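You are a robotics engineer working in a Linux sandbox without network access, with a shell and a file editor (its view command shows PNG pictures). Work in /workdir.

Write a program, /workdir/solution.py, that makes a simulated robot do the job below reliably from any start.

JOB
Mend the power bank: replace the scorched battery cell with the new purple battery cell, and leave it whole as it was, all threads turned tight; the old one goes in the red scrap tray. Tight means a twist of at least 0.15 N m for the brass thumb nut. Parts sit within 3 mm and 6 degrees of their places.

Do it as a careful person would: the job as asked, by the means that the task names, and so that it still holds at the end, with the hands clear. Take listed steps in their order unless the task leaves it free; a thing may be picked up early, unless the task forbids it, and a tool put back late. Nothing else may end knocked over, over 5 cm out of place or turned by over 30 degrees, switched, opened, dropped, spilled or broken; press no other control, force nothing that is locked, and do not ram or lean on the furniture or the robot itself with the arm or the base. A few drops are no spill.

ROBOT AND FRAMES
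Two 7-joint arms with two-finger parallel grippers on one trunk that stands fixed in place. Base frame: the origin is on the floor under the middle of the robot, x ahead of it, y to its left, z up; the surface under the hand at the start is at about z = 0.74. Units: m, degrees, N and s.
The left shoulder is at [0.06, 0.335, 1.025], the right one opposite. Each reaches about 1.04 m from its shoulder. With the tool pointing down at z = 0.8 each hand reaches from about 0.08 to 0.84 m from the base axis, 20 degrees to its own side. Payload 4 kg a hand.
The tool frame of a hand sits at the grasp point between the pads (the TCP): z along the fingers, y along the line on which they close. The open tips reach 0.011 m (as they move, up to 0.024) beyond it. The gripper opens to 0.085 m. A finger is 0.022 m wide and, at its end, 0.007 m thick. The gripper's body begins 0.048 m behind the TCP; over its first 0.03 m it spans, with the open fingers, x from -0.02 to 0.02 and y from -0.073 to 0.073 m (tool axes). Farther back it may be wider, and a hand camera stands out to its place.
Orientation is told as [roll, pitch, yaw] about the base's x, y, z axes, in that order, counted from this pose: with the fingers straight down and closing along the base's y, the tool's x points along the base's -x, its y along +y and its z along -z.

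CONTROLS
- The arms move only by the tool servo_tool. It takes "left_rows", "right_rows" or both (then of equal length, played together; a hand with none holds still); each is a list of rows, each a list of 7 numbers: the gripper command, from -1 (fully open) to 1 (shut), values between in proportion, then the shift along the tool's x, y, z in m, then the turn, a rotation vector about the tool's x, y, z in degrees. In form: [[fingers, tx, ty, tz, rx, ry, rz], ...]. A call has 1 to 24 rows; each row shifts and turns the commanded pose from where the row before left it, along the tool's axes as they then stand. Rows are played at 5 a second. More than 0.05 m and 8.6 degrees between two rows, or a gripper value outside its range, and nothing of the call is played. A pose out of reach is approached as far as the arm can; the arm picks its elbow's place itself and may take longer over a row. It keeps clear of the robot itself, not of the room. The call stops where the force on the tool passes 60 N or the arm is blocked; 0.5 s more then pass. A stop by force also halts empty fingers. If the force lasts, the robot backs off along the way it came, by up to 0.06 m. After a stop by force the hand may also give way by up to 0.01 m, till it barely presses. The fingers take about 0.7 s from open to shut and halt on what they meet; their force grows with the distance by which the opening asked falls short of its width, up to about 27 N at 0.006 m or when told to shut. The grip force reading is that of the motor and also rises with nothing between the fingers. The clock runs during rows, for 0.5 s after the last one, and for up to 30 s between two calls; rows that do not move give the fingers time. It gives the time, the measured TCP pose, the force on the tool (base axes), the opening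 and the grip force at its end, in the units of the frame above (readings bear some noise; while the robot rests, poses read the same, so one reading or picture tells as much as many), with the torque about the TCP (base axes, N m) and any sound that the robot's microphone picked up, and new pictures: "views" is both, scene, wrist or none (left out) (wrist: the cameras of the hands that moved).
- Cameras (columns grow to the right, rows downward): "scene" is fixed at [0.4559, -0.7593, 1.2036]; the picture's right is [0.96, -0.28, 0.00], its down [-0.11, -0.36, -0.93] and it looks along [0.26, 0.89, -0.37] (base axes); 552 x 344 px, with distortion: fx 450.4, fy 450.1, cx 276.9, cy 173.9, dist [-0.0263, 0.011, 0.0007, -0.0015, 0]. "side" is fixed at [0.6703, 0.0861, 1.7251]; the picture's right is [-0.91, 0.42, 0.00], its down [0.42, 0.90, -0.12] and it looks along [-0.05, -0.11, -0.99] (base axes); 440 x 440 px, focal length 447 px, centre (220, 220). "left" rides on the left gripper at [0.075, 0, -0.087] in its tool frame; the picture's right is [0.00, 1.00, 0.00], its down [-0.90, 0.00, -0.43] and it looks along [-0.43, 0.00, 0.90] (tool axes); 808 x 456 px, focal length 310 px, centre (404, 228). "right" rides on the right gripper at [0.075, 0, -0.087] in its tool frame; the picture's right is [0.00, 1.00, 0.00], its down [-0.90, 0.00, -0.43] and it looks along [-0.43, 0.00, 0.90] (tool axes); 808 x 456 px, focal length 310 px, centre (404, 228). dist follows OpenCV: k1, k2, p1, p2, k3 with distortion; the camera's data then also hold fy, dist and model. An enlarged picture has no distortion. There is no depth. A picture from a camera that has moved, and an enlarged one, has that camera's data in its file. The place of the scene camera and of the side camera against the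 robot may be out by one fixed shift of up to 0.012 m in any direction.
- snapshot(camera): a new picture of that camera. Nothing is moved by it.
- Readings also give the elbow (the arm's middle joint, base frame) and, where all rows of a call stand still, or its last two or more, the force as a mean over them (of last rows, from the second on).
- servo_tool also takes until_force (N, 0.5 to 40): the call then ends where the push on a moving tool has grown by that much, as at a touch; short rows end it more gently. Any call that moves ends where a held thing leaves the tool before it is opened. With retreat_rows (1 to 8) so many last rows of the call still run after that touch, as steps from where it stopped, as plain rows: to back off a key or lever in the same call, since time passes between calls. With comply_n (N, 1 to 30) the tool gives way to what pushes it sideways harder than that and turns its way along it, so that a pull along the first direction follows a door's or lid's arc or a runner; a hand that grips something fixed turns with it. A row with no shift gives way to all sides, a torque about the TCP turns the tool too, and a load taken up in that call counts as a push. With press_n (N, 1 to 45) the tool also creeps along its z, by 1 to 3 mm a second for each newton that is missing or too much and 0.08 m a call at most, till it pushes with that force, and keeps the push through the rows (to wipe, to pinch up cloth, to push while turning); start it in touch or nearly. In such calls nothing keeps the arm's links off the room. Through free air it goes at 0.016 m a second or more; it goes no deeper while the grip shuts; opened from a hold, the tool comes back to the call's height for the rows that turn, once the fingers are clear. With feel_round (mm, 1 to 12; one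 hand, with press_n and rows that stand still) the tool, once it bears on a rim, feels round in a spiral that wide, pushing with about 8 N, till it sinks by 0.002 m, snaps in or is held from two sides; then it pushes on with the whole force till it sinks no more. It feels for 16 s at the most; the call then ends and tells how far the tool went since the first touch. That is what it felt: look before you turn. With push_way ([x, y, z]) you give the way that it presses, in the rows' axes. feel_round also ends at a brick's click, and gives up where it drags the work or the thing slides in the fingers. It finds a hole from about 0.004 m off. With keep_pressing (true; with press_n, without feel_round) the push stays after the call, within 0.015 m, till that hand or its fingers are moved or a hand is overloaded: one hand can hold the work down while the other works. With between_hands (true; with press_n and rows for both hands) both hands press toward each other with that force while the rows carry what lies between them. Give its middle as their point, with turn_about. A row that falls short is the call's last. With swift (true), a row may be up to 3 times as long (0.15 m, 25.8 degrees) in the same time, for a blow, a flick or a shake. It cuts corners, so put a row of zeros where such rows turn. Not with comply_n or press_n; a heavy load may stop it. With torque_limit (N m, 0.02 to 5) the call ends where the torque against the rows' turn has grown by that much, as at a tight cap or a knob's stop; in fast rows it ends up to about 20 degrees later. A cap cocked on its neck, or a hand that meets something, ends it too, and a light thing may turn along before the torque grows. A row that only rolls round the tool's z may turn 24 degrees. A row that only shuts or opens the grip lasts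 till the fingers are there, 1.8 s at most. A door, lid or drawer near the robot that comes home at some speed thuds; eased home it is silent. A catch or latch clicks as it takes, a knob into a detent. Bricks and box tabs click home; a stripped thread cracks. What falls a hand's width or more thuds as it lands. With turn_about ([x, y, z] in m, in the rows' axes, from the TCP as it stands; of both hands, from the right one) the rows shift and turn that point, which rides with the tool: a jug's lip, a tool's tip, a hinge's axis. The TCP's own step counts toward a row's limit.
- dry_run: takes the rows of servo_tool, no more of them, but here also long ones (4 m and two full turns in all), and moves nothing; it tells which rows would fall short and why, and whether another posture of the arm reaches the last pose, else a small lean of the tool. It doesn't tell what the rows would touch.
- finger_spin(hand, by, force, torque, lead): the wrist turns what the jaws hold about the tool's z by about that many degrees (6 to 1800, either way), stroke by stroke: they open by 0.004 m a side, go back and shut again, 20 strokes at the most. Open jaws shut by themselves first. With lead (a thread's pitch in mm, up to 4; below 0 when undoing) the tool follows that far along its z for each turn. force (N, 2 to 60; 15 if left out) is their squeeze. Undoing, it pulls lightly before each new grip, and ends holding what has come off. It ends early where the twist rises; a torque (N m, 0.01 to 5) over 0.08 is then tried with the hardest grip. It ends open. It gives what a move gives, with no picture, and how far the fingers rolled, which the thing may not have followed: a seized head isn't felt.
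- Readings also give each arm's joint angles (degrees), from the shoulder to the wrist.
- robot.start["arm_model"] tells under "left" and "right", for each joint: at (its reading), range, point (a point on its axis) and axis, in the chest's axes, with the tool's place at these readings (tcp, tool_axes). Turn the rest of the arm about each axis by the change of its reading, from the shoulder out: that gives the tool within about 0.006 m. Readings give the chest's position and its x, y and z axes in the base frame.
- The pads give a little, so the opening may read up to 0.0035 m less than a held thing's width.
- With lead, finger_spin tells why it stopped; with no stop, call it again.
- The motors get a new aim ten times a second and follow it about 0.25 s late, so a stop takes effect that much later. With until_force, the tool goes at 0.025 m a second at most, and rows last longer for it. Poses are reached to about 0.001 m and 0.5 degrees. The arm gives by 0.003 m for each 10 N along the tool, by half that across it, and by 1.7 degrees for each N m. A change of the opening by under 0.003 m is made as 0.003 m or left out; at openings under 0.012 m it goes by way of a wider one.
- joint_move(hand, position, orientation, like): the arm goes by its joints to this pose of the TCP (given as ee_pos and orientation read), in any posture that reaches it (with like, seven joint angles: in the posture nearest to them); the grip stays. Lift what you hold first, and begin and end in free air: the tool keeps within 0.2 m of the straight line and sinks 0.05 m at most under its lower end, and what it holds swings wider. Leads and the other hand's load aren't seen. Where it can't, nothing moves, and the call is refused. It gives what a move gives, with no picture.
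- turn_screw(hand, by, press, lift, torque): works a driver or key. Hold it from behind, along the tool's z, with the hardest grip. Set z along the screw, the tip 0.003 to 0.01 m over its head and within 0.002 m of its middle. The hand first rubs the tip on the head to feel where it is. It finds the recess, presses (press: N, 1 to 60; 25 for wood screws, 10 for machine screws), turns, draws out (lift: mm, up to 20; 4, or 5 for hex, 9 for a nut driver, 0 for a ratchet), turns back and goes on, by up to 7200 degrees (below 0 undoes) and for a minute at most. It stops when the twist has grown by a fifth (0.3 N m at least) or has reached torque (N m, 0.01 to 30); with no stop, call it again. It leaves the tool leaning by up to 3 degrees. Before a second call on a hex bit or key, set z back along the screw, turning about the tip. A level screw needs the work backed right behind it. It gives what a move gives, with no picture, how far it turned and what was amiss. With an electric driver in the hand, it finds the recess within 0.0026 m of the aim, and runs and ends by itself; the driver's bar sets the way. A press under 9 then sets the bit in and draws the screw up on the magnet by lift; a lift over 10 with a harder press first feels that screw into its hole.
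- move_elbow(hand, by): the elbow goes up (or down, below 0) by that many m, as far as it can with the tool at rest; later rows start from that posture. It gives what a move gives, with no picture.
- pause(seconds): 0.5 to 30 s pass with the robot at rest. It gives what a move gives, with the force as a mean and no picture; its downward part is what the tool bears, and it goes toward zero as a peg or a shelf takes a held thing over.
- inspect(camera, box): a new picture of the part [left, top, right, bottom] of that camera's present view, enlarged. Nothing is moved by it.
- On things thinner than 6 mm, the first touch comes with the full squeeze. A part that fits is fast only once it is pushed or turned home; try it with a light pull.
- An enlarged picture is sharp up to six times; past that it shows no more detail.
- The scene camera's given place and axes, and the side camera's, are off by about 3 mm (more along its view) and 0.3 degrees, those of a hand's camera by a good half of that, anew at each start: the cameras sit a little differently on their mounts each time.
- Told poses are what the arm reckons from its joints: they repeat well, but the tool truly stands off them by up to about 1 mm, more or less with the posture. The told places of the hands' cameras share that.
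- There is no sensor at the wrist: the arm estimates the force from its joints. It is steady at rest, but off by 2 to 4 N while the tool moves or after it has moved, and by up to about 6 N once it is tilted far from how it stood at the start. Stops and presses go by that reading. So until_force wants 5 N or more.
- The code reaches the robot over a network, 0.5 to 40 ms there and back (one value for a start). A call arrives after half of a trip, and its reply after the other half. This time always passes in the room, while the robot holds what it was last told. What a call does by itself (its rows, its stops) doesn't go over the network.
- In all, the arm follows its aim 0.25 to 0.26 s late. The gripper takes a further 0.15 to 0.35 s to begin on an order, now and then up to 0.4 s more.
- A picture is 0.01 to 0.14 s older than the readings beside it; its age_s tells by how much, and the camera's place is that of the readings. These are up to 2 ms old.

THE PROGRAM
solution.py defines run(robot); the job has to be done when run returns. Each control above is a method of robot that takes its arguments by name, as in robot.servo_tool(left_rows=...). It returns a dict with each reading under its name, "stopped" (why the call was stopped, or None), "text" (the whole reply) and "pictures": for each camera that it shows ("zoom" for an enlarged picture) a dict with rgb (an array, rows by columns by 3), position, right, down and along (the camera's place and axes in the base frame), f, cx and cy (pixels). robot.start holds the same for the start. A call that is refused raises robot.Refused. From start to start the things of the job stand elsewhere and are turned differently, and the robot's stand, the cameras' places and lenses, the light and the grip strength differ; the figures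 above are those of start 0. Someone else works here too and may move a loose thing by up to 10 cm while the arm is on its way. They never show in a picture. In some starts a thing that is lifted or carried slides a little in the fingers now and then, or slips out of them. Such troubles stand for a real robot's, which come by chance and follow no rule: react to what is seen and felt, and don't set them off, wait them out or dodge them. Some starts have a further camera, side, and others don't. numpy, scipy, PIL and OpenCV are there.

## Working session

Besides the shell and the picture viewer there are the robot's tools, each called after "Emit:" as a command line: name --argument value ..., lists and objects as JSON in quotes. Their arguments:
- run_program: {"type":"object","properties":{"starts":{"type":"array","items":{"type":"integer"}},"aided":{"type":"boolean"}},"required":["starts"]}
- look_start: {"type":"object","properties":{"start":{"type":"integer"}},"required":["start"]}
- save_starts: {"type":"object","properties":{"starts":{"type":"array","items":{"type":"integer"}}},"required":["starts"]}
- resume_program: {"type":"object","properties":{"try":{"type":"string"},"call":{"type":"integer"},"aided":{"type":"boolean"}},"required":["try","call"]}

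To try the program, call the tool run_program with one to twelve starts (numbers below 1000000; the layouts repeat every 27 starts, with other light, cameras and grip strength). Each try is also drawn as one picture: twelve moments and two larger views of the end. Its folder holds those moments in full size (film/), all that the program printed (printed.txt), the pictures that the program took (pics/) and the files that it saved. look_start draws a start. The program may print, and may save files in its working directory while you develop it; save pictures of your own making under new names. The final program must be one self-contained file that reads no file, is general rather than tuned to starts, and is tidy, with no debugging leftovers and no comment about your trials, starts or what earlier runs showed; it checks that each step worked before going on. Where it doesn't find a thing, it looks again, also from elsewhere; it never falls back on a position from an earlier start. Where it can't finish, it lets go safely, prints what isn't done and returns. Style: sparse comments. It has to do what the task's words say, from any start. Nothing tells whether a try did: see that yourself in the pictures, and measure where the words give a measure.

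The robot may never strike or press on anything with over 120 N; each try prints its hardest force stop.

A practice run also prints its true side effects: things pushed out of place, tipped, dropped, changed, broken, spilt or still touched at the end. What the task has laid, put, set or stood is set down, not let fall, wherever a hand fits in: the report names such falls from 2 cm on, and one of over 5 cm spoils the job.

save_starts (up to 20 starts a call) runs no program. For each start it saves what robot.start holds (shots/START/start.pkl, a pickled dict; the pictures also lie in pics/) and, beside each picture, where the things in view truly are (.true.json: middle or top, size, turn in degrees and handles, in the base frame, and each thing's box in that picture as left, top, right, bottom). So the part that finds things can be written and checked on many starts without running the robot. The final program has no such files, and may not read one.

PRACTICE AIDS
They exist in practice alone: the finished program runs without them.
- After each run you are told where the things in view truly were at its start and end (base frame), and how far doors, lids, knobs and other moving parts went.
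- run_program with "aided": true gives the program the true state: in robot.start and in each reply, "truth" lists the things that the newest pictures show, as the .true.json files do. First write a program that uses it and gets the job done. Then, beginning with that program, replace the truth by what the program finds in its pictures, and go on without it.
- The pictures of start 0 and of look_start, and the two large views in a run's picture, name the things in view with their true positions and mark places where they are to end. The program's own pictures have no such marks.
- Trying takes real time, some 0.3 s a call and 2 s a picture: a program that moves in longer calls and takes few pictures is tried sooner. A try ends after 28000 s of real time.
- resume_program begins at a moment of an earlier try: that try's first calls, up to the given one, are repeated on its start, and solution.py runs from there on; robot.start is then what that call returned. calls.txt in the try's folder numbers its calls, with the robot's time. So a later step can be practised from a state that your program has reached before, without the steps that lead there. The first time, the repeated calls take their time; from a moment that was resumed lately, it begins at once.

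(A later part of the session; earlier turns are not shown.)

```bash
cd /workdir && cat src/a_geom.py src/b_shape.py src/c_parts.py src/d_view.py
```

```text
"""Swap the scorched cell of the power bank for the new one and close the bank again.

Every thing is found in the hand cameras by fitting its edges. Shapes are given in mm in the
thing's own frame: x across, y along (the cells' plus ends point to -y), z up.
"""
import collections
import copy
import functools
import itertools

import cv2
import numpy as np
from scipy.spatial.transform import Rotation

MM = 0.001
MAT_Z, TABLE_Z = 0.745, 0.74
X, Y, Z = np.eye(3)


class Setback(Exception):
    """A step went wrong and may be tried again."""


class Failed(Exception):
    """The job cannot go on."""


# ---------------------------------------------------------------- poses

def pose(position=(0, 0, 0), axes=np.eye(3)):
    T = np.eye(4)
    T[:3, :3], T[:3, 3] = axes, position
    return T


def turn(axis, degrees):
    return pose(axes=Rotation.from_rotvec(np.radians(degrees) * np.asarray(axis, float)).as_matrix())


def shift(x=0.0, y=0.0, z=0.0):
    """A shift given in mm."""
    return pose(np.array([x, y, z], float) * MM)


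def twist(v):
    return pose(v[:3], Rotation.from_rotvec(v[3:]).as_matrix())


def untwist(T):
    return np.r_[T[:3, 3], Rotation.from_matrix(T[:3, :3]).as_rotvec()]


def inv(T):
    return pose(-T[:3, :3].T @ T[:3, 3], T[:3, :3].T)


def apply(T, points):
    return np.asarray(points) @ T[:3, :3].T + T[:3, 3]


def wrap(degrees):
    return (degrees + 180) % 360 - 180


def yaw_of(T):
    """Heading of a thing or a hand, from its y axis."""
    return np.degrees(np.arctan2(-T[0, 1], T[1, 1]))


def tilt_of(T):
    return np.degrees(np.arccos(np.clip(T[2, 2], -1, 1)))


def level(x, y, z, yaw=0.0):
    return pose((x, y, z)) @ turn(Z, yaw)


def levelled(T):
    return level(*T[:3, 3], yaw_of(T))


def raised(T, mm):
    return shift(z=mm) @ T


def at_least(T, height):
    return raised(T, max(0, height - T[2, 3]) / MM)


def distance(A, B):
    return np.linalg.norm(A[:3, 3] - B[:3, 3]) / MM


def height_over(A, B):
    return (A[2, 3] - B[2, 3]) / MM


def spread(mm, degrees):
    return np.r_[np.broadcast_to(mm, 3) * MM, np.radians(np.broadcast_to(degrees, 3))]


DOWN = turn(Y, 180)


# ---------------------------------------------------------------- shapes

class Shape:
    """Edges and colours to look for, and the solid boxes that take up room."""

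    def __init__(self, spacing=2.5):
        self.spacing = spacing
        self.marks = np.zeros((0, 5, 3))  # point, tangent, normals of the two faces that meet there, size of the detail
        self.solids = np.zeros((0, 2, 3))
        self.rods, self.patches = [], []

    def _add(self, points, tangents, face=(0, 0, 0), other_face=None, size=100):
        other_face = face if other_face is None else other_face
        columns = np.broadcast_arrays(points * MM, tangents, face, other_face, size * MM)
        self.marks = np.vstack([self.marks, np.stack(columns, 1)])

    def line(self, a, b, spacing=None, **details):
        a, b = np.array(a, float), np.array(b, float)
        length = np.linalg.norm(b - a)
        n = max(2, int(length / (spacing or self.spacing)))
        self._add(a + np.outer((np.arange(n) + 1) / (n + 1), b - a), (b - a) / length, **details)

    def rect(self, xs, ys, z, spacing=None):
        size = min(np.ptp(xs), np.ptp(ys))
        for x in xs:
            self.line((x, ys[0], z), (x, ys[1], z), spacing, size=size)
        for y in ys:
            self.line((xs[0], y, z), (xs[1], y, z), min(spacing or self.spacing, 1.5), size=size)

    def ring(self, centre, radius, n=16):
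        t = np.arange(n)[:, None] * 2 * np.pi / n
        self._add(centre + radius * (np.cos(t) * X + np.sin(t) * Y), np.cos(t) * Y - np.sin(t) * X, size=1.6 * radius)

    def hoop(self, centre, radius, end=0):
        """A circle round a cylinder that lies along y; end tells which way its end face looks."""
        t = np.arange(28)[:, None] * np.pi / 14
        out = np.cos(t) * X + np.sin(t) * Z
        self._add(centre + radius * out, np.cos(t) * Z - np.sin(t) * X, out, end * Y if end else out, 1.2 * radius)

    def rod(self, a, b, radius, n):
        """A cylinder, whose outline depends on the eye."""
        self.rods.append((np.linspace(a, b, n) * MM, radius * MM))

    def solid(self, xs, ys, zs):
        self.solids = np.vstack([self.solids, np.sort([xs, ys, zs]).T[None] * MM])

    def box(self, xs, ys, zs, spacing=None):
        self.solid(xs, ys, zs)
        self.rect(xs, ys, zs[1], spacing)

    def patch(self, colour, xs, ys, z):
        self.patches.append((colour, np.array([(x, y, z) for x in xs for y in ys]) * MM))

    def carrying(self, other, offset):
        """This shape with another on it, of which the crosswise edges count."""
        shape, marks = copy.copy(self), other.marks[np.abs(other.marks[:, 1, 1]) < 0.3]
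        marks[:, 0] += offset
        shape.marks, shape.solids = np.vstack([self.marks, marks]), np.vstack([self.solids, other.solids + offset])
        return shape

    def bounds(self):
        return self.solids[:, 0].min(0), self.solids[:, 1].max(0)

    def corners(self):
        return np.array(list(itertools.product(*zip(*self.bounds()))))

    def edges(self, eye, finest):
        """Points and tangents of the edges that face an eye, but for details under an angle."""
        ray = eye - self.marks[:, 0]
        shown = np.einsum("nfk,nk->nf", self.marks[:, 2:4], ray).max(1) >= 0
        shown &= self.marks[:, 4, 0] > finest * np.linalg.norm(ray, axis=1)
        points, tangents = [self.marks[shown, 0]], [self.marks[shown, 1]]
        for axis, radius in self.rods:
            t = (axis[-1] - axis[0]) / np.linalg.norm(axis[-1] - axis[0])
            out = eye - axis[0]
            out -= (out @ t) * t
            c = min(radius / np.linalg.norm(out), 1)
            out /= np.linalg.norm(out)
            for side in (-1, 1):
                points.append(axis + radius * (c * out + side * np.sqrt(1 - c * c) * np.cross(t, out)))
                tangents.append(np.tile(t, (len(axis), 1)))
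        return np.vstack(points), np.vstack(tangents)

    def hides(self, points, eye, margin):
        ray = (eye - points)[:, None]
        ray = np.where(np.abs(ray) < 1e-9, 1e-9, ray)
        t0 = (self.solids[:, 0] - margin - points[:, None]) / ray
        t1 = (self.solids[:, 1] + margin - points[:, None]) / ray
        enter, leave = np.minimum(t0, t1).max(2), np.maximum(t0, t1).min(2)
        return ((enter < leave) & (leave > 0) & (enter < 1)).any(1)

    def skin(self, spacing=9 * MM):
        """Points along the edges of the solids."""
        points = []
        for low, high in self.solids:
            for k in range(3):
                ticks = [(a, b) for a, b in zip(low, high)]
                ticks[k] = np.linspace(low[k], high[k], 2 + int((high[k] - low[k]) / spacing))
                points += itertools.product(*ticks)
        return np.unique(np.array(points), axis=0)

    def gap_to(self, points):
        """Signed distance of points (own frame) from the solids."""
        gaps = np.full(points.shape[:-1], 1.0)
        for low, high in self.solids:
            d = np.maximum(low - points, points - high)
            gaps = np.minimum(gaps, np.linalg.norm(np.maximum(d, 0), axis=-1) + np.minimum(d.max(-1), 0))
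        return gaps


def block(xs, ys, zs):
    shape = Shape()
    shape.solid(xs, ys, zs)
    return shape


def both(half):
    return -half, half


# ---------------------------------------------------------------- the things of the job (mm)

SLOTS, PIN_Y, STUD_Y = (-71, 0, 71), 35.5, 121
CELL_Z, CELL_RADIUS, PLATE_Z, DIVIDER_Z = 13.25, 9.3, 4, 22.75
MARK_X, MARK_Y, MARK_Z = -14.5, 13.07, 4.45
NUT_Z, THREAD_LENGTH, PITCH = 39, 5, 0.8


def cell_shape(colour):
    shape = Shape()
    shape.rod((0, -30, 0), (0, 29, 0), CELL_RADIUS, 26)
    shape.hoop((0, -32.8, 0), 3.42, -1)
    shape.hoop((0, -31.9, 0), 8.6, -1)
    shape.hoop((0, -24.35, 0), CELL_RADIUS)
    shape.hoop((0, 31.9, 0), 9.2, 1)
    shape.solid(both(8.9), both(31), both(2.2))
    shape.solid(both(2.2), both(31), both(8.9))
    shape.solid(both(6.4), both(31), both(6.4))
    shape.patch(colour, (-3, 3), (-16, -2, 3, 18, 24), 5)
    if colour == "purple":
        shape.patch("red", (-2.5, 0, 2.5), (-28,), 7.8)
    return shape


def base_shape(filled):
    """The bank's base, with sound cells in the slots named."""
    shape = Shape(1.5)
    shape.box(both(20.07), both(134), (0, PLATE_Z - 0.8), 4)
    for k in (-1, 1):
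        shape.box(both(16.87), (k * 105.15, k * 133.8), (0, 35.4), 2)
        shape.box(both(12.93), (k * PIN_Y - 1.9, k * PIN_Y + 1.9), (0, DIVIDER_Z))
        shape.ring((0, k * PIN_Y, 33.75), 0.88, 8)
        shape.rod((0, k * STUD_Y, 38.5), (0, k * STUD_Y, 46), 2.5, 6)
        shape.solid(both(1.7), (k * STUD_Y - 1.7, k * STUD_Y + 1.7), (0, 49))
        shape.solid(both(0.7), (k * PIN_Y - 0.7, k * PIN_Y + 0.7), (0, 33.75))
        shape.patch("dark", both(9), (k * 111, k * 128), 35.4)
    for slot in SLOTS:
        for i, j in itertools.product((-1, 1), repeat=2):
            shape.box((i * 9.33, i * 11.32), (slot + j * 19.1, slot + j * 31.33), (0, 15.6), 3)
            corner = np.array([MARK_X + i * 0.9, slot - MARK_Y + j * 0.9, MARK_Z])
            shape.line(corner, corner + 2.3 * i * X, size=1.6)
            shape.line(corner, corner + 2.3 * j * Y, size=1.6)
        shape.rect((MARK_X - 0.9, MARK_X + 0.9), (slot + MARK_Y - 3.2, slot + MARK_Y + 3.2), MARK_Z)
        if slot in filled:
            shape.rod((0, slot - 28, CELL_Z), (0, slot + 29, CELL_Z), CELL_RADIUS + 0.1, 24)
            for y, end in ((-31.35, -1), (-24.2, 0), (31.95, 1)):
                shape.hoop((0, slot + y, CELL_Z), CELL_RADIUS + 0.1, end)
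            shape.solid(both(8.8), (slot - 31, slot + 31), (0, CELL_Z + 2))
            shape.solid(both(6.4), (slot - 31, slot + 31), (0, CELL_Z + 6.4))
    return shape


def cover_shape():
    shape = Shape(4)
    shape.solid(both(20.1), both(134), (0, 35))
    shape.rect(both(12.8), (0.15, 89.6), 35.6)
    for k in (-1, 1):
        shape.line((k * 20.1, -134, 35), (k * 20.1, 134, 35), face=-k * X)  # a bevel blurs the near edge
        shape.line((-20.1, k * 134, 35), (20.1, k * 134, 35), 1.5)
        shape.ring((0, k * STUD_Y, 35), 3.25, 10)
    shape.patch("dark", (-11, -1, 11), (3, 87), 35)
    shape.patch("light", both(8), (-20, -55, -90), 35)
    return shape


def retainer_shape():
    shape = Shape(3)
    shape.box(both(12.15), both(102.5), (0, 6))
    for k in (-1, 1):
        shape.ring((0, k * PIN_Y, 6), 2.42, 16)
    shape.patch("light", both(7), (-92, -75, -55, -20, 20, 55, 75, 92), 6)
    return shape


def board_shape():
    shape = Shape(2)
    shape.box(both(15.1), both(65), (0, 1.6))
    shape.box(both(13.05), both(12.95), (0, 6.6))
    shape.box(both(10.4), (-62.2, -47.9), (0, 5.85))
    for k in (-1, 1):
        shape.ring((0, k * PIN_Y, 1.6), 2.45, 12)
    shape.patch("green", both(9), (-42, -25, 25, 40), 1.6)
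    shape.patch("yellow", both(5), (-58, -53), 5.85)
    return shape


def nut_shape():
    shape = Shape(1.6)
    corners = [12.62 * np.array([np.cos(a), np.sin(a), 0]) for a in np.arange(13) * np.pi / 6]
    for a, b in zip(corners, corners[1:]):
        shape.line(a + 13 * Z, b + 13 * Z)
        shape.line(a + 4.1 * Z, b + 4.1 * Z, 3, face=a + b)
    shape.ring((0, 0, 13), 2.74)
    shape.solid(both(11.7), both(4), (4.1, 13))
    shape.solid(both(4), both(11.7), (4.1, 13))
    shape.solid(both(8.7), both(8.7), (4.1, 13))
    shape.solid(both(5), both(5), (0, 13))
    shape.patch("yellow", both(6), both(6), 13)
    return shape


def stud_shape():
    """A stud's end as it stands out of the cover, from the cover's top."""
    shape = Shape()
    shape.rod((0, 0, 2), (0, 0, 7.5), 2.5, 10)
    shape.ring((0, 0, 10), 1.55, 16)
    shape.solid(both(1.7), both(1.7), (0, 10))
    return shape


def tray_shape():
    shape = Shape(3)
    for k in (-1, 1):
        shape.line((k * 39.5, -50, 25), (k * 39.5, 50, 25))
        shape.line((-30, k * 59.5, 25), (30, k * 59.5, 25), 2)
        shape.solid((k * 35, k * 39.5), both(59.5), (0, 25))
        shape.solid(both(39.5), (k * 55, k * 59.5), (0, 25))
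    shape.patch("red", (-27, 0, 27), (-46, -15, 15, 46), 18)
    return shape


def cradle_shape():
    shape = Shape(2)
    shape.box(both(22), both(30), (0, 3))
    for i, j in itertools.product((-1, 1), repeat=2):
        shape.solid((i * 8, i * 18), (j * 18, j * 27), (0, 11))
    shape.patch("pink", (-15, 0, 15), (-12, 0, 12), 3)
    return shape


def mat_shape():
    shape = Shape(6)
    shape.box(both(125), both(260), (-5, 0))
    shape.patch("blue", both(110), np.linspace(-245, 245, 9), 0)
    return shape


def tip_reach(gap):
    """How far the fingertips stand beyond the TCP at an opening."""
    return np.sqrt(57.15 ** 2 - (gap / 2 - 4.9) ** 2) - 32.8


@functools.lru_cache(None)
def finger_shape(gap):
    shape, inner, tip = Shape(), gap / 2, tip_reach(gap)
    for k in (-1, 1):
        shape.solid(both(11), (k * inner, k * (inner + 7)), (tip - 38, tip))
        shape.solid(both(8), (k * inner, k * (inner + 12)), (tip - 36, tip - 5))
        shape.solid(both(14), (k * inner, k * (inner + 22)), (tip - 50, tip - 36))
        shape.solid(both(20), (k * (inner / 2 + 5), k * (inner / 2 + 58)), (-85, tip - 47))
    shape.solid(both(20), both(40), (-85, -50))
    return shape


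@functools.lru_cache(None)
def hand_points(gap):
    """Points on the fingers, the wrist and the camera, in the tool frame."""
    wrist, camera = block(both(40), both(40), (-250, -85)), block((50, 100), both(62), (-130, -74))
    return np.vstack([finger_shape(gap).skin(12 * MM), wrist.skin(40 * MM), camera.skin(30 * MM)])


def fingertip_shape(gap):
    """The outline of the open fingertips as the hand's camera sees it."""
    shape, tip = Shape(1), tip_reach(gap) + 0.9
    for k in (-1, 1):
        y = k * (gap / 2 + 0.5)
        shape.line((-7.4, y, tip), (6.4, y, tip))
        shape.line((-11.5, y, tip - 5), (-11.5, y, tip - 33), 2)
        shape.line((10.5, y + k * 6.4, tip - 4), (10.5, y + k * 6.4, tip - 12))
        shape.line((9.5, y + k * 2, tip - 2.15), (9.5, y + k * 6, tip - 2.15), 0.5)
    shape.solid(both(20), both(40), (-85, -50))
    return shape


# ---------------------------------------------------------------- pictures and edge fitting

FINEST = 4.5  # pixels
COLOURS = {  # ranges of hue, saturation and value
    "blue": ((190, 228), (0.28, 1), (0.1, 1)),
    "purple": ((238, 300), (0.18, 1), (0.12, 1)),
    "red": ((-20, 14), (0.45, 1), (0.2, 1)),
    "pink": ((-40, 14), (0.12, 0.45), (0.35, 1)),
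    "brown": ((14, 42), (0.3, 1), (0.1, 0.8)),
    "yellow": ((25, 75), (0.3, 1), (0.2, 1)),
    "green": ((100, 180), (0.12, 1), (0.1, 1)),
    "light": ((-40, 320), (0, 0.33), (0.22, 1)),
    "dark": ((-40, 320), (0, 1), (0, 0.5)),
}


class View:
    """A picture with its camera's pose, and the things known to stand in the way."""

    def __init__(self, picture, camera, blockers=()):
        self.rgb, self.camera, self.blockers = picture["rgb"], camera, list(blockers)
        self.f, self.centre = picture["f"], np.array([picture["cx"], picture["cy"]]) - 0.5
        self.size = np.array(self.rgb.shape[1::-1])
        tone = cv2.GaussianBlur(16 * np.sqrt(self.rgb.astype(np.float32) + 6), (0, 0), 0.8)
        self.gx = cv2.Sobel(tone, -1, 1, 0, scale=1 / 8)
        self.gy = cv2.Sobel(tone, -1, 0, 1, scale=1 / 8)
        self.grain = max(0.25, float(np.median(np.linalg.norm(self.gx[::4, ::4], axis=2))))
        self.hsv = cv2.cvtColor(cv2.GaussianBlur(self.rgb.astype(np.float32) / 255, (0, 0), 1), cv2.COLOR_RGB2HSV)
        self.hsv[..., 0] -= 360 * (self.hsv[..., 0] > 320)
        self._maps = {}

    def project(self, points):
        q = apply(inv(self.camera), points)
        return q[..., :2] / np.maximum(q[..., 2:], 1e-3) * self.f + self.centre

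    def pixels(self, points):
        """Rows and columns in a map with a blank border."""
        uv = np.clip(self.project(points) + 1.5, 0, self.size + 1).astype(np.int32)
        return uv[..., 1], uv[..., 0]

    def scale(self, point):
        """Pixels to the mm at a point."""
        return self.f * MM / max(apply(inv(self.camera), point)[2], 0.03)

    def clear(self, points, others=()):
        uv = self.project(points)
        seen = ((uv > 4) & (uv < self.size - 5)).all(1)
        for shape, T in [*self.blockers, *others]:
            seen &= ~shape.hides(apply(inv(T), points), apply(inv(T), self.camera[:3, 3]), 1.2 * MM)
        return seen

    def edges(self, shape, T, others=(), anywhere=False):
        """The shape's edge points in sight (own frame), their normals in the picture, and which run along y."""
        eye = apply(inv(T), self.camera[:3, 3])
        points, tangents = shape.edges(eye, FINEST / self.f)
        seen = ~shape.hides(points, eye, -0.25 * MM) & (anywhere or self.clear(apply(T, points), others))
        points, tangents = points[seen], tangents[seen]
        t = self.project(apply(T, points + tangents * 1e-4)) - self.project(apply(T, points))
        t /= np.linalg.norm(t, axis=1, keepdims=True) + 1e-12
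        return points, np.c_[-t[:, 1], t[:, 0]], np.abs(tangents[:, 1]) > 0.72

    def mask(self, colour):
        if colour not in self._maps:
            low, high = np.array(COLOURS[colour]).T
            mask = ((self.hsv >= low) & (self.hsv <= high)).all(2)
            if colour == "yellow":
                mask |= self.hsv[..., 2] > np.clip(0.93 * self.hsv[..., 2].max(), 0.7, 0.9)  # glare on the brass
            self._maps[colour] = np.pad(mask, 1)
        return self._maps[colour]

    def share(self, colour, points):
        return float(self.mask(colour)[self.pixels(points)].mean())

    def colour_match(self, shape, T, others=()):
        """The share of the shape's patches in sight that have their colours; None if none is in sight."""
        shares = []
        for colour, points in shape.patches:
            points = apply(T, points)
            seen = self.clear(points, others)
            if seen.sum() >= 0.4 * len(seen):
                shares.append(min(1, self.share(colour, points[seen]) * (1.6 if colour == "brown" else 1)))
        return float(np.mean(shares)) if shares else None

    def edge_maps(self, blur):
        """How clearly an edge runs near each pixel, for eight directions."""
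        if blur not in self._maps:
            xx, xy, yy = ((a * b).sum(2) for a, b in ((self.gx, self.gx), (self.gx, self.gy), (self.gy, self.gy)))
            maps = []
            for a in np.arange(8) * np.pi / 8:
                across = np.maximum((xx - yy) * np.cos(2 * a) + 2 * xy * np.sin(2 * a), 0)
                m = across ** 2 / ((xx + yy + 1e-6) * (xx + yy + (4 * self.grain) ** 2))
                m = cv2.dilate(m.astype(np.float32), np.ones((blur, blur), np.uint8))
                maps.append(np.pad(cv2.GaussianBlur(m, (0, 0), 0.4 * blur), 1))
            self._maps[blur] = np.array(maps)
        return self._maps[blur]

    def nearest_edges(self, uv, normals, reach):
        """Offsets along the normals to the best edge within reach, and whether there is one."""
        steps = np.linspace(-reach, reach, 2 * int(2 * reach) + 3)
        along = np.c_[normals[:, 1], -normals[:, 0]]
        across = sideways = 0
        for k in (-1.5, 0, 1.5):
            at = ((uv + k * along)[:, None] + steps[:, None] * normals[:, None]).astype(np.float32)
            gx, gy = (cv2.remap(g, at[..., 0], at[..., 1], cv2.INTER_CUBIC, borderMode=cv2.BORDER_REPLICATE)
                      for g in (self.gx, self.gy))
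            across = across + (gx * normals[:, :1, None] + gy * normals[:, 1:, None]) / 3
            sideways = sideways + (gx * along[:, :1, None] + gy * along[:, 1:, None]) / 3
        m, sideways = np.linalg.norm(across, axis=2), np.linalg.norm(sideways, axis=2)
        mid = m[:, 1:-1]
        peak = (mid > m[:, :-2]) & (mid >= m[:, 2:]) & (mid > 2.5 * self.grain) & (mid > 2 * sideways[:, 1:-1])
        merit = peak * np.sqrt(mid) * np.exp(-0.8 * (steps[1:-1] / reach) ** 2)
        i, best = np.arange(len(uv)), merit.argmax(1) + 1
        a, b, c = m[i, best - 1], m[i, best], m[i, best + 1]
        fraction = np.clip(0.5 * (a - c) / np.minimum(a - 2 * b + c, -1e-6), -0.5, 0.5)
        return steps[best] + fraction * (steps[1] - steps[0]), merit.max(1) > 0


def search(shape, T, view, play, swing, step, others=(), taken=()):
    """The pose that matches edges and colours best, on a grid of shifts across the shape's z and turns about it."""
    maps = view.edge_maps(2 * int(0.5 * step * view.scale(T[:3, 3]) + 0.3) + 1)
    ticks = step * MM * np.arange(-(play // step), play // step + 1)
    grid = np.array(list(itertools.product(ticks, ticks, [0])))
    moves = (grid @ T[:3, :3].T)[:, None]
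    bias = -0.04 * np.linalg.norm(grid, axis=1) / (play * MM)
    for point in taken:
        bias -= np.linalg.norm((T[:3, 3] + moves[:, 0] - point)[:, :2], axis=1) < 15 * MM
    stride = np.degrees(1.3 * step * MM / np.linalg.norm(shape.marks[:, 0], axis=1).max())
    wide, best = play > 30, (-np.inf, T)
    patches = [(colour, points[wide | view.clear(apply(T, points), others)]) for colour, points in shape.patches]
    for angle in np.linspace(-swing, swing, 2 * int(np.ceil(swing / stride)) + 1):
        turned = T @ turn(Z, angle)
        points, normals, lengthwise = view.edges(shape, turned, others, wide)
        direction = np.round(np.arctan2(normals[:, 1], normals[:, 0]) / np.pi * 8).astype(int) % 8
        score = bias - 0.02 * abs(angle) / max(swing, 1)
        for group in map(np.flatnonzero, (lengthwise, ~lengthwise)):
            if len(group) > 3:
                group = group[::1 + len(group) // (36 if wide else 120)]
                rows, columns = view.pixels(apply(turned, points[group]) + moves)
                score = score + maps[direction[group], rows, columns].mean(1) / 2
        for colour, points in patches:
            if len(points):
                matched = view.mask(colour)[view.pixels(apply(turned, points) + moves)]
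                score = score + matched.mean(1) * 0.6 / len(patches)
        if score.max() > best[0]:
            best = score.max(), T @ pose(grid[score.argmax()]) @ turn(Z, angle)
    return best[1]


def refine(shape, T, views, slack, others=()):
    """Fit the pose to the nearest edges. Returns it with the share of edge points that were met."""
    anchor = T
    for reach in (1.6, 1.1, 0.7, 0.5, 0.5):
        matches, groups, hits = [], [], []
        for view in views:
            points, normals, lengthwise = view.edges(shape, T, others)
            if len(points):
                scale = view.scale(apply(T, points).mean(0))
                uv = view.project(apply(T, points))
                offset, found = view.nearest_edges(uv, normals, max(1.5, reach * scale))
                target = (uv * normals).sum(1) + offset
                matches.append((view, points[found], normals[found], target[found], max(0.45, 0.2 * reach * scale)))
                groups += list(lengthwise)
                hits += list(found)
        if sum(hits) < 10:
            return T, 0.0

        def misfit(P):
            return np.concatenate([((v.project(apply(P, p)) * n).sum(1) - t) / s for v, p, n, t, s in matches])

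        for _ in range(4):
            r = misfit(T)
            J = np.array([(misfit(T @ twist(1e-6 * e)) - r) / 1e-6 for e in np.eye(6)]).T
            w = 0.25 / (1 + (r / 1.5) ** 2) ** 2
            away = untwist(inv(anchor) @ T)
            T = T @ twist(-np.linalg.solve((J.T * w) @ J + np.diag(slack ** -2.0), (J.T * w) @ r + away / slack ** 2))
    groups, hits = np.array(groups), np.array(hits)
    hits[hits] = np.abs(misfit(T)) < 2.5
    return T, min(hits[group].sum() / max(group.sum(), 8) for group in (groups, ~groups))


def fit(shape, T, views, play, swing, slack, others=(), taken=()):
    """Find a shape within play (mm) and swing (degrees) of a pose. Returns its pose and a score from 0 to 1."""
    guess, step = T, np.clip(play / 10, 0.7, 4)
    while True:
        T = search(shape, T, views[0], play, swing, step, others, taken)
        if step < 1.1:
            break
        play, step = 1.6 * step, max(0.7, step / 2.5)
        swing = min(swing, np.degrees(1.3 * play * MM / np.linalg.norm(shape.marks[:, 0], axis=1).max()))
    results = []
    for start in (T,) if len(taken) or distance(T, guess) > 12 else (T, guess):
        T, met = refine(shape, start, views, slack, others)
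        colours = views[0].colour_match(shape, T, others)
        results.append((T, met if colours is None else min(met, 1.5 * colours ** 2)))
    return results[-1] if results[-1][1] > results[0][1] + 0.05 else results[0]
```

```bash
cd /workdir && cat src/e_hand.py src/f_things.py src/g_bench.py
```

```text
# ---------------------------------------------------------------- hands

ARM_LENGTH, HAND_LENGTH = 0.73, 0.3095
WORKING_YAWS = (62, 298)  # the wrist's roll ends near a yaw of 0, so the hands turn by way of 180
WIDE_OPEN = 85


def tool_pose(position, yaw, lean=(0, 0, 0)):
    return pose(position, Rotation.from_rotvec(lean).as_matrix()) @ turn(Z, yaw) @ DOWN


def attitude(T):
    """A tool's yaw (0 to 360) and its lean (a rotation vector)."""
    axis = np.cross(-Z, T[:3, 2])
    lean = axis * np.arccos(np.clip(-T[2, 2], -1, 1)) / max(np.linalg.norm(axis), 1e-9)
    return yaw_of(Rotation.from_rotvec(-lean).as_matrix() @ T[:3, :3]) % 360, lean


def tips_on(T, yaw, lean, gap):
    """The tool pose that sets the lowest edge of the fingertips on a point."""
    edge = np.sign(lean) * (7 + 4 * np.sin(np.radians(abs(lean))))
    return T @ turn(Z, yaw) @ DOWN @ turn(Y, lean) @ shift(x=edge, z=-tip_reach(gap))


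class Hand:
    def __init__(self, robot, name):
        self.robot, self.name, self.side = robot, name, 1 if name == "left" else -1
        self.shoulder = np.array([0.06, 0.335 * self.side, 1.025])
        self.easy_yaw = 180 - 20 * self.side
        self.load = self.grip = self.held = self.other = None
        self.bracing = False
        self.read(robot.start)
        self.aim, self.opening = self.pose, WIDE_OPEN
        picture = robot.start["pictures"][name]
        axes = Rotation.from_matrix(np.array([picture[k] for k in ("right", "down", "along")]).T).as_matrix()
        self.mount = inv(self.pose) @ pose(picture["position"], axes)

    def read(self, reply):
        axes = Rotation.from_euler("xyz", reply[self.name + "_orientation"], degrees=True).as_matrix()
        self.pose = pose(reply[self.name + "_ee_pos"], axes) @ DOWN
        self.gap = reply[self.name + "_finger_gap"] / MM
        self.torque = reply[self.name + "_wrist_torque"][2]
        self.roll = reply[self.name + "_joint angles"][6]
        self.stopped = reply["stopped"]
        if self.load:
            if self.gap < self.grip.width - 4 or "left the tool" in (self.stopped or ""):
                lost, self.load = self.load, None
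                self.aim, lost.astray = self.pose, True
                raise Setback(f"the {lost.name} slipped from the fingers")
            self.load.pose = self.pose @ self.held

    def call(self, control, **arguments):
        try:
            reply = getattr(self.robot, control)(**arguments)
        except self.robot.Refused as refusal:
            self.aim = self.pose
            raise Setback(f"{control} was refused: {refusal}") from None
        self.read(reply)
        if self.stopped or "out of reach" in reply["text"] or control in ("joint_move", "finger_spin"):
            self.aim = self.pose
        return reply

    def stretch(self, T, offsets=0):
        """How far the wrist is from the shoulder."""
        return np.linalg.norm(T[:3, 3] + offsets - HAND_LENGTH * T[:3, 2] - self.shoulder, axis=-1)

    def can_work_at(self, T, offsets=0):
        within_reach = self.stretch(raised(T, 55), offsets) < ARM_LENGTH
        return within_reach & (WORKING_YAWS[0] < attitude(T)[0] < WORKING_YAWS[1])

    def yaw(self):
        """The tool's yaw, counted on past 0 and 360 as the wrist has rolled."""
        by_roll = self.easy_yaw - self.side * self.roll
        return by_roll + wrap(attitude(self.aim)[0] - by_roll)

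    def way(self, start, end, fractions):
        (yaw0, lean0), (yaw1, lean1) = attitude(start), attitude(end)
        if abs(wrap(yaw1 - yaw0)) < 5:
            yaw0 = yaw1 + wrap(yaw0 - yaw1)
        elif start is self.aim:
            yaw0 = self.yaw()
        return [tool_pose((start + s * (end - start))[:3, 3], yaw0 + s * (yaw1 - yaw0), lean0 + s * (lean1 - lean0))
                for s in fractions]

    def play(self, poses, **options):
        """Go through poses. Returns whether the arm ran to the end."""
        for i in range(0, len(poses), 24):
            rows = []
            for T in poses[i:i + 24]:
                step, self.aim = untwist(inv(self.aim) @ T), T
                rows.append([float(v) for v in (1 - 2 * self.opening / WIDE_OPEN, *step[:3], *np.degrees(step[3:]))])
            self.call("servo_tool", **{self.name + "_rows": rows}, **options)
            if self.stopped:
                return False
        return True

    def move(self, *waypoints, stride=None):
        poses, start, stride = [], self.aim, stride or (28 if self.load else 45)
        for end in waypoints:
            fine = self.way(start, end, np.linspace(0, 1, 9))
            turned = sum(np.degrees(np.linalg.norm(untwist(inv(a) @ b)[3:])) for a, b in zip(fine, fine[1:]))
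            n = int(np.ceil(max(distance(start, end) / stride, turned / 8)))
            steps = np.r_[0.4, np.ones(n), 0.3]
            if distance(start, end) > 0.2 or turned > 0.1:
                poses += self.way(start, end, np.cumsum(steps) / steps.sum())
                start = end
        if not self.play(poses):
            raise Setback(f"the {self.name} arm was stopped: {self.stopped}")

    def rise(self, mm, stride=None):
        self.move(raised(self.aim, mm), stride=stride)

    def settle(self, target, degrees=0.4):
        """Move to a pose and work off the steady part of what the readings say is left."""
        self.move(target)
        for gain in (0.8, 0.5, 0.35):
            error = np.clip(untwist(inv(self.pose) @ target), -spread(8, 3), spread(8, 3))
            error[3:] *= np.degrees(np.abs(error[3:])) > (0.4, 0.4, degrees)
            if np.linalg.norm(error[:2]) < 0.4 * MM and not error[3:].any():
                break
            self.play([self.aim @ twist(gain * error)] * 2)
            self.aim = target
        if distance(self.pose, target) > 4:
            raise Setback(f"the {self.name} hand does not reach its place")

    def feel(self, target, force=6):
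        """Creep straight toward a pose. Returns whether something was touched on the way."""
        length = distance(self.aim, target)
        left = np.r_[np.arange(length - 5, 10, -5), np.arange(min(length - 1, 10), 0, -2), 0]
        return not self.play(self.way(self.aim, target, 1 - left / max(length, 1e-6)), until_force=force)

    def lower(self, target, force=6):
        """Go down till the hand bears on something. Returns how far (mm) it stays above the target."""
        self.feel(raised(target, -2 - 0.6 * force), force)
        return height_over(self.pose, target)

    def feel_in(self, target):
        """Let a held part that bears on a rim feel its way in. Returns how far (mm) it stays above the target."""
        self.play([self.aim] * 2, press_n=8, feel_round=3)
        self.aim = self.pose
        return height_over(self.pose, target)

    def open(self, opening):
        self.load = None
        if opening != self.opening:
            self.opening = opening
            self.play([self.aim])

    def shut(self):
        self.opening = 0
        self.play([self.aim])

    def take(self, part, grip):
        self.load, self.grip, self.held = part, grip, inv(grip.tool)
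        part.seated = False

    def twirl(self, degrees, pitch=0):
        """Turn about the tool's axis, clockwise from above, following a thread."""
        angles = np.linspace(0, degrees, int(np.ceil(abs(degrees) / 16)) + 1)[1:]
        if not self.play([self.aim @ shift(z=pitch * a / 360) @ turn(Z, a) for a in angles]):
            raise Setback(f"the {self.name} hand was stopped in a turn: {self.stopped}")

    def body(self):
        things = [(finger_shape(round(self.gap)), self.pose)]
        return things + ([(self.load.shape, self.load.pose)] if self.load else [])

    def look(self, point=None, size=None):
        """A picture from the hand's camera, enlarged round a point so that size (mm) fits in."""
        if point is None:
            picture = self.robot.snapshot(camera=self.name)["pictures"][self.name]
        else:
            wide = self.robot.start["pictures"][self.name]
            q = apply(inv(self.pose @ self.mount), point)
            frame = np.array(wide["rgb"].shape[1::-1])
            half = frame / 2 * np.clip(wide["f"] * size * MM / q[2] / frame[1], 0.18, 1)
            centre = np.clip(q[:2] / q[2] * wide["f"] + (wide["cx"], wide["cy"]), half, frame - half)
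            box = [int(round(v)) for v in (*(centre - half), *(centre + half))]
            picture = self.robot.inspect(camera=self.name, box=box)["pictures"]["zoom"]
        return View(picture, self.pose @ self.mount, self.body()[:1] + self.other.body())

    def calibrate(self):
        """Correct the camera's place on the hand by where it sees the open fingertips."""
        self.open(WIDE_OPEN)
        view = self.look(apply(self.pose, -8 * MM * X), 80)
        view.camera, view.blockers = self.mount, []
        shape = fingertip_shape(self.gap)
        fits = [fit(shape, pose(self.mount[:3, 2] * depth * MM), [view], 5, 0, spread(4, 0.15))
                for depth in np.arange(-6, 7, 1.5)]
        T, score = max(fits, key=lambda result: result[1])
        if score > 0.8:
            self.mount = inv(T) @ self.mount
        return score > 0.8


# ---------------------------------------------------------------- things and ways to grip them

Grip = collections.namedtuple("Grip", "cost hand tool width opening")  # tool: the TCP in the part's frame


class Thing:
    sure = 0.5  # the score from which a fit counts

    def __init__(self, name, shape, symmetry=180):
        self.name, self.shape, self.symmetry = name, shape, symmetry
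        self.pose = self.seat = None
        self.seated = self.astray = False
        self.rest_z = -shape.bounds()[0][2] / MM
        self.span = 2 * np.linalg.norm(shape.bounds()[1][:2]) / MM

    def outline(self):
        return block(*(np.array(self.shape.bounds()).T / MM))

    def tidy(self, T, up=Z):
        return T


class Part(Thing):
    """A thing that comes off the bank.

    seat: its pose in the bank's frame; travel: how far above that it first meets the bank;
    pinch: the point between the pads; room: how far the fingers may go below that point.
    """

    yaws, leans, along = (90, 270), (0, -5, 5, -10, 10), 0

    def __init__(self, name, shape, seat, travel, width, pinch_z, room, symmetry=360):
        super().__init__(name, shape, symmetry)
        self.seat, self.travel, self.width, self.pinch_z, self.room = seat, travel, width, pinch_z, room
        self.opening, self.seated, self.misses = width + 11, True, 0

    def tool(self, yaw, lean=0, roll=0, along=None, width=None, opening=None):
        """The TCP in the part's frame, leant about the line of closing and rolled about the part's y."""
        a, r = np.radians([abs(lean), abs(roll)])
        aside = 5.5 * min(1, abs(lean) / 40)
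        room = (self.room - ((opening or self.opening) / 2 + 7) * np.sin(r)) / np.cos(r)
        depth = min(5.5, (room - (11 - aside) * np.sin(a)) / np.cos(a))
        return (shift(y=self.along if along is None else along, z=self.pinch_z) @ turn(Y, roll) @ turn(Z, yaw) @ DOWN
                @ turn(Y, lean) @ shift(x=np.sign(lean) * aside, z=depth - tip_reach(width or self.width)))

    def grips(self, hands):
        return [Grip(0.3 * abs(lean) + 0.5 * (yaw == 90), hand, self.tool(yaw, lean), self.width, self.opening)
                for hand in hands for yaw in self.yaws for lean in self.leans]

    def awkward_grips(self, hands):
        return self.grips(hands)

    def is_home(self, T):
        """Whether a pose in the bank's frame is the seat."""
        return distance(T, self.seat) < 3 and abs(yaw_of(inv(self.seat) @ T)) < 4 and tilt_of(T) < 2.5


class Board(Part):
    yaws, leans = (0, 180), (0, -4, 4)


class Nut(Part):
    yaws, leans, untouched = range(0, 360, 30), (0,), True

    def grips(self, hands):
        grips = [Grip(0, hand, self.tool(yaw), self.width, self.opening) for hand in hands for yaw in self.yaws]
        return [g._replace(cost=abs(attitude(self.pose @ g.tool)[0] - 180) / 60) for g in grips]

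    def is_home(self, T):
        return distance(T, self.seat) < THREAD_LENGTH + 2


class Cell(Part):
    LENGTH = 64

    def __init__(self, name, colour):
        super().__init__(name, cell_shape(colour), None, 19, 18.4, 0, 7.6)
        self.seated, self.rest_z, self.opening = False, CELL_RADIUS, 28

    def grips(self, hands, leans=(0, -6, 6, -12, 12, -18, 18, -24, 24)):
        return [Grip(0.1 * abs(lean), hand, self.tool(yaw, lean), self.width, self.opening)
                for hand in hands for yaw in self.yaws for lean in leans]

    def awkward_grips(self, hands):
        """Grips for a cell that lies far off or close to something."""
        grips = []
        for hand, yaw, lean in itertools.product(hands, (0, 90, 180, 270), range(-24, 55, 6)):
            if yaw in self.yaws:
                grips += [Grip(0.1 * abs(lean) + 0.2 * abs(roll) + 0.2 * abs(along) + 0.6 * (28 - opening), hand,
                               self.tool(yaw, lean, roll, along, opening=opening), self.width, opening)
                          for roll in (0, -7, 7, -13, 13) for along in (0, -12, 12) for opening in (28, 24)]
            else:
                grips += [Grip(2 + 0.1 * abs(lean) + 0.6 * (76 - opening), hand,
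                               self.tool(yaw, lean, width=self.LENGTH), self.LENGTH, opening) for opening in (76, 72)]
        return grips

    def tidy(self, T, up=Z):
        """The same pose, rolled about the cell's axis so that its z points up."""
        up = T[:3, :3].T @ up
        return T @ turn(Y, np.degrees(np.arctan2(up[0], up[2])))


# ---------------------------------------------------------------- the bench: what is where, and how to get about

LYING, LOOSE = spread((8, 8, 2.5), (0.3, 0.3, 8)), spread((8, 8, 4), (4, 4, 8))
CLOSED, PITCHED = spread((8, 8, 0.4), (0.3, 0.3, 8)), spread((8, 8, 4), (4, 0.5, 8))
MAP_HALF = 480
SURVEY = [(0, 0), (130, -130), (0, -230), (0, 230), (130, 130), (-110, 0), (250, -60), (130, -330), (130, 330)]


class Bench:
    def __init__(self, robot):
        self.robot = robot
        self.hands = self.left, self.right = Hand(robot, "left"), Hand(robot, "right")
        self.left.other, self.right.other = self.right, self.left
        self.mat, self.tray = Thing("mat", mat_shape()), Thing("tray", tray_shape())
        self.mat.rest_z, self.mat.symmetry = 0, 30
        self.bank, self.cradle = Thing("bank", base_shape(SLOTS)), Thing("cradle", cradle_shape())
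        self.cover = Part("cover", cover_shape(), shift(z=PLATE_Z), 33, 40, 20, 5.5)
        self.cover.along = 12
        self.board = Board("board", board_shape(), shift(z=DIVIDER_Z + 6), 5, 26, 4, 2.9)
        self.retainer = Part("retainer", retainer_shape(), shift(z=DIVIDER_Z), 11, 24, 3, 3.1, 180)
        self.nuts = [Nut("nut", nut_shape(), shift(y=k * STUD_Y, z=NUT_Z), 5.5, 24.4, 8.5, 5.5, 30) for k in (-1, 1)]
        self.cells = self.old_cell, self.new_cell = Cell("scorched cell", "brown"), Cell("new cell", "purple")
        self.parts = [self.cover, self.retainer, self.board, *self.nuts, *self.cells]
        self.tray.sure = self.old_cell.sure = 0.35
        self.filled, self.spots, self.blocked, self.last_survey = SLOTS, {}, [], None

    # ------------------------------------------------------------ room

    def obstacles(self, *but):
        things = [self.bank, self.tray, self.cradle, *self.parts]
        held = [hand.load for hand in self.hands]
        return [t for t in things if t.pose is not None and not t.astray and t not in but and t not in held]

    def room(self, points, *but):
        """How close (mm) points come to the things on the bench."""
        return min(t.shape.gap_to(apply(inv(t.pose), points)).min() for t in self.obstacles(*but)) / MM

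    def room_behind(self, points, part):
        """The same for the leaflet, which leans back behind the mat and may stand right behind a part."""
        q = apply(inv(self.mat.pose), points)
        foot = max(0.165, apply(inv(self.mat.pose) @ part.pose, part.shape.skin())[:, 0].max() + 4 * MM)
        return (foot + 0.35 * q[:, 2] - q[:, 0]).min() / MM

    def travel(self, hand, target):
        """Take a hand to a pose, as low as it can pass over everything."""
        if not hand.other.bracing and not hand.other.load:
            self.retire(hand.other)
        self.cross(hand, target)

    def passing_height(self, hand, start, end):
        points = hand_points(round(hand.gap))
        if hand.load:
            points = np.vstack([points, apply(hand.held, hand.load.shape.skin())])
        n = 3 + int(distance(start, end) / 8 + abs(attitude(start)[0] - attitude(end)[0]) / 4)
        poses = np.array(hand.way(start, end, np.linspace(0, 1, n)))
        poses[:, 2, 3] = 0
        swept = np.vstack([apply(T, points) for T in poses])
        height = MAT_Z + 29 * MM - swept[:, 2].min()
        margin = 3 + 0.025 * hand.load.span if hand.load else 8
        for thing in self.obstacles():
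            flat = apply(inv(levelled(thing.pose)), swept)[:, :2]
            for low, high in thing.shape.solids:
                over = ((flat > low[:2] - 7 * MM) & (flat < high[:2] + 7 * MM)).all(1)
                if over.any():
                    top = apply(thing.pose, list(itertools.product(*zip(low, high))))[:, 2].max()
                    height = max(height, top + margin * MM - swept[over, 2].min())
        return height

    def cross(self, hand, target):
        height = max(self.passing_height(hand, hand.aim, target), hand.aim[2, 3] if hand.load else 0)
        hand.move(at_least(hand.aim, height))
        hand.move(at_least(target, height), target)

    def rest_pose(self, hand):
        return tool_pose((0.44, 0.4 * hand.side, 0.98), 180)

    def retire(self, hand):
        if distance(hand.aim, self.rest_pose(hand)) > 20:
            self.cross(hand, self.rest_pose(hand))

    # ------------------------------------------------------------ finding things

    def outermost(self, thing):
        """The closed bank is known by its cover."""
        return self.cover if thing is self.bank and self.cover.seated else thing

    def looks(self, thing):
        shape = thing.shape
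        for part in (self.retainer, self.board):
            if thing is self.bank and part.seated:
                shape = shape.carrying(part.shape, part.seat[:3, 3])
        return shape

    def in_the_way(self, thing, T):
        """What may hide a thing that stands at a pose."""
        things = self.obstacles(thing) + [hand.load for hand in self.hands if hand.load not in (None, thing)]
        if thing is not self.outermost(self.bank):
            return [(t.shape, t.pose) for t in things]
        bank, on_it = (T, self.cells) if thing is self.bank else (T @ inv(thing.seat), self.nuts)
        return ([(t.shape, t.pose) for t in things if t is not self.bank and not t.seated]
                + [(p.shape, bank @ p.seat) for p in on_it if p.seated])

    def place_bank(self, T):
        self.bank.pose = T
        for part in self.parts:
            if part.seated:
                part.pose = T @ part.seat

    def on_bank(self, T):
        return self.bank.pose is not None and (np.abs((inv(self.bank.pose) @ T)[:2, 3]) < (0.022, 0.136)).all()

    def rested(self, thing, T):
        """A seen pose, set exactly on what bears the thing where that is plain."""
        on_mat = self.mat.pose is None or (np.abs((inv(self.mat.pose) @ T)[:2, 3]) < (0.127, 0.262)).all()
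        z = thing.pose[2, 3] if thing.seated else (MAT_Z if on_mat else TABLE_Z) + thing.rest_z * MM
        plain = abs(T[2, 3] - z) < 3 * MM and tilt_of(T) < 3 and (thing.seated or not self.on_bank(T))
        return level(*T[:2, 3], z, yaw_of(T)) if plain or thing in (self.mat, self.bank) else T

    def note(self, thing, T):
        if thing is self.outermost(self.bank):
            self.place_bank(self.rested(self.bank, T if thing is self.bank else T @ inv(thing.seat)))
        else:
            thing.pose = self.rested(thing, thing.tidy(T))
        thing.astray = False

    def sight(self, thing, views, guess=None):
        """Look for a thing close to where it is thought to be. Returns its pose as the camera has it, or None."""
        shown = self.outermost(thing)
        guess = shown.pose if guess is None else guess
        loose = isinstance(shown, Cell) or shown.astray or tilt_of(guess) > 2
        slack = LOOSE if loose else CLOSED if shown is self.cover and shown.seated else LYING
        T, score = fit(self.looks(shown), guess, views, 9, 15 if shown.span < 80 else 4, slack,
                       others=self.in_the_way(shown, guess))
        if score < shown.sure:
            return None
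        self.note(shown, T)
        return T if shown is thing else T @ inv(shown.seat)

    def expect(self, thing, views):
        T = self.sight(thing, views)
        if T is None:
            raise Setback(f"the {thing.name} is not where it was")
        return T

    def survey(self, point, height=0.33):
        """A picture from high above a point, with the hand that took it."""
        hand = min((h for h in self.hands if not h.load and not h.bracing),
                   key=lambda h: np.linalg.norm(point - h.shoulder))
        outward = np.cross(point - hand.shoulder, Z)
        for lean in np.radians(np.arange(12, 60, 4)):
            T = tool_pose((0, 0, 0), 180, lean * outward / np.linalg.norm(outward))
            T[:3, 3] = np.r_[point[:2], MAT_Z] - apply(T @ hand.mount, (0, -0.2 * height, height))
            if hand.stretch(T) < ARM_LENGTH - 0.02:
                break
        if self.last_survey is None or self.last_survey[0] is not hand.aim or distance(hand.aim, T) > 60:
            self.travel(hand, T)
            hand.open(WIDE_OPEN)
            self.last_survey = hand.aim, hand.look()
        return hand, self.last_survey[1]

    def find(self, thing, needed=True):
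        """Look for a thing all over the bench, from one place after another."""
        thing, self.spots = self.outermost(thing), {}
        middle = level(0.65, 0, MAT_Z) if self.mat.pose is None else self.mat.pose
        points = [apply(middle, np.r_[p, 0] * MM) for p in SURVEY[:None if needed else 3]]
        if thing.pose is not None:
            points.insert(0, thing.pose[:3, 3])
        heights = [thing.seat[2, 3] / MM if thing.seated else thing.rest_z]
        if thing.astray and thing.seat is not None:
            heights += [thing.seat[2, 3] / MM + k * thing.travel for k in (0, 0.5, 1)]
        taken = [nut.pose[:3, 3] for nut in self.nuts if nut is not thing and thing in self.nuts]
        if thing is self.new_cell:
            taken = [apply(self.bank.pose, (0, (slot + y) * MM, 0)) for slot in self.filled for y in (-20, 0, 20)]
        yaw = 0 if thing.pose is None else yaw_of(thing.pose)
        for point in points:
            view = self.survey(point)[1]
            for z in heights:
                guess = level(*point[:2], MAT_Z + z * MM, yaw)
                T = fit(self.looks(thing), guess, [view], 270, thing.symmetry / 2, LYING, taken=taken)[0]
                if (view.colour_match(thing.shape, T) or 0) > 0.55 and self.confirm(thing, T):
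                    return
        if needed:
            raise Failed(f"the {thing.name} is nowhere to be seen")

    def confirm(self, thing, T):
        """Take a closer look at what may be the thing."""
        hand, view = self.survey(T[:3, 3])
        T = fit(self.looks(thing), T, [view], 20, 5, LYING)[0]
        if self.sight(thing, [hand.look(T[:3, 3], thing.span + 30) if thing.span < 150 else view], T) is None:
            return False
        if thing.seat is not None and not thing.seated:
            thing.seated = thing.is_home(inv(self.bank.pose) @ thing.pose)
            self.place_bank(self.bank.pose)
        return True

    # ------------------------------------------------------------ places on the mat

    def room_map(self, shapes):
        """Signed distances from the shapes' footprints, on a mm grid round the mat's middle."""
        free = np.ones((2 * MAP_HALF, 2 * MAP_HALF), np.uint8)
        for shape, T in shapes:
            corners = apply(inv(self.mat.pose) @ T, shape.corners())[:, 1::-1] / MM + MAP_HALF
            cv2.fillConvexPoly(free, cv2.convexHull(corners.astype(np.int32)), 0)
        return cv2.distanceTransform(free, cv2.DIST_L2, 3) - cv2.distanceTransform(1 - free, cv2.DIST_L2, 3)

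    def places(self, part, grips, finger_map, part_map):
        """Rows of merit, x, y and yaw for places on the mat where a part can be handled with these grips."""
        grid = np.array([(x, y) for x in range(-114, 115, 4) for y in range(-248, 249, 8)])
        low, high = np.array(part.shape.bounds()) / MM
        overhang = np.r_[-4, np.clip(high[1] - 60, -4, 25), 0]
        footing = np.array(list(itertools.product(*zip(low + overhang, high - overhang)))) * MM
        area = np.array([(x, y, 0) for x in np.linspace(low[0], high[0], 3)
                         for y in np.linspace(low[1], high[1], 3 + int(high[1] / 8))]) * MM
        now, rows = inv(self.mat.pose) @ part.pose, []
        for yaw in range(0, 360, 45):
            T = turn(Z, yaw) @ shift(z=part.rest_z)
            spots = grid[(np.abs(grid) + np.abs(apply(T, footing))[:, :2].max(0) / MM < (125, 260)).all(1)]
            for grip in grips:
                offsets = spots @ self.mat.pose[:3, :2].T * MM
                spots = spots[grip.hand.can_work_at(self.mat.pose @ T @ grip.tool, offsets)]
            fingers = np.vstack([apply(T @ grip.tool, hand_points(grip.opening)) for grip in grips])
            merit = -0.025 * np.linalg.norm(spots - now[:2, 3] / MM, axis=1) - 0.015 * abs(wrap(yaw - yaw_of(now)))
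            for points, room in ((fingers[fingers[:, 2] < 42 * MM], finger_map), (apply(T, area), part_map)):
                cells = np.unique(np.round(points[:, :2] / MM).astype(int), axis=0) + spots[:, None] + MAP_HALF
                gap = room[cells[..., 0], cells[..., 1]].min(1)
                merit += np.minimum(gap, 13) - 4 * np.maximum(4 - gap, 0)
            rows.append(np.c_[merit, spots, np.full(len(spots), yaw)])
        return np.vstack(rows)

    def on_mat(self, part, row):
        return self.mat.pose @ shift(row[1], row[2], part.rest_z) @ turn(Z, row[3])

    def finger_zone(self, grip, T):
        """The room that the open fingers take at a part."""
        tip, half = tip_reach(grip.width), grip.opening / 2 + 13
        return block(both(14), both(half), (tip - 60, tip)), T @ grip.tool

    def surroundings(self, *but):
        things = [(t.outline(), t.pose) for t in self.obstacles(*but)] + self.blocked
        zones = [(block(both(36), both(140), (0, 50)), self.bank.pose)] + [zone for _, zone in self.spots.values()]
        if self.new_cell in self.obstacles(*but):
            zones.append((block(both(30), both(40), both(20)), self.new_cell.pose))
        return things, zones

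    def arrange(self, parts, things, zones, breadth=9):
        """Places for several parts at once: their total merit, and each one's pose and finger zone."""
        if not parts:
            return 0, {}
        part, choices, maps = parts[0], {}, (self.room_map(things), self.room_map(things + zones))
        for hand, yaw in itertools.product(self.hands, (180,) if part in self.nuts else (90, 180, 270)):
            grips = [g for g in part.grips([hand]) if hand.can_work_at(part.pose @ g.tool)
                     and abs(attitude(part.pose @ g.tool)[0] - yaw) < 45
                     and (part not in self.nuts or hand is self.worker_for(part))]
            for grip in sorted(grips, key=lambda g: g.cost)[:1]:
                rows = self.places(part, [grip], *maps)
                for row in rows[np.argsort(rows[:, 0])[-400:]] - (grip.cost, 0, 0, 0):
                    region = row[1] // 60, row[2] // 80, row[3] % 180
                    choices[region] = max(choices.get(region, (row, grip)), (row, grip), key=lambda c: c[0][0])
        best = -np.inf, {}
        for row, grip in sorted(choices.values(), key=lambda c: -c[0][0])[:breadth]:
            T = self.on_mat(part, row)
            zone = self.finger_zone(grip, T)
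            total, rest = self.arrange(parts[1:], things + [(part.outline(), T)], zones + [zone], max(1, breadth // 3))
            if row[0] + total > best[0]:
                best = row[0] + total, {part: (T, zone), **rest}
        return best

    def worker_for(self, nut):
        return self.left if nut.seat[1, 3] > 0 else self.right
```

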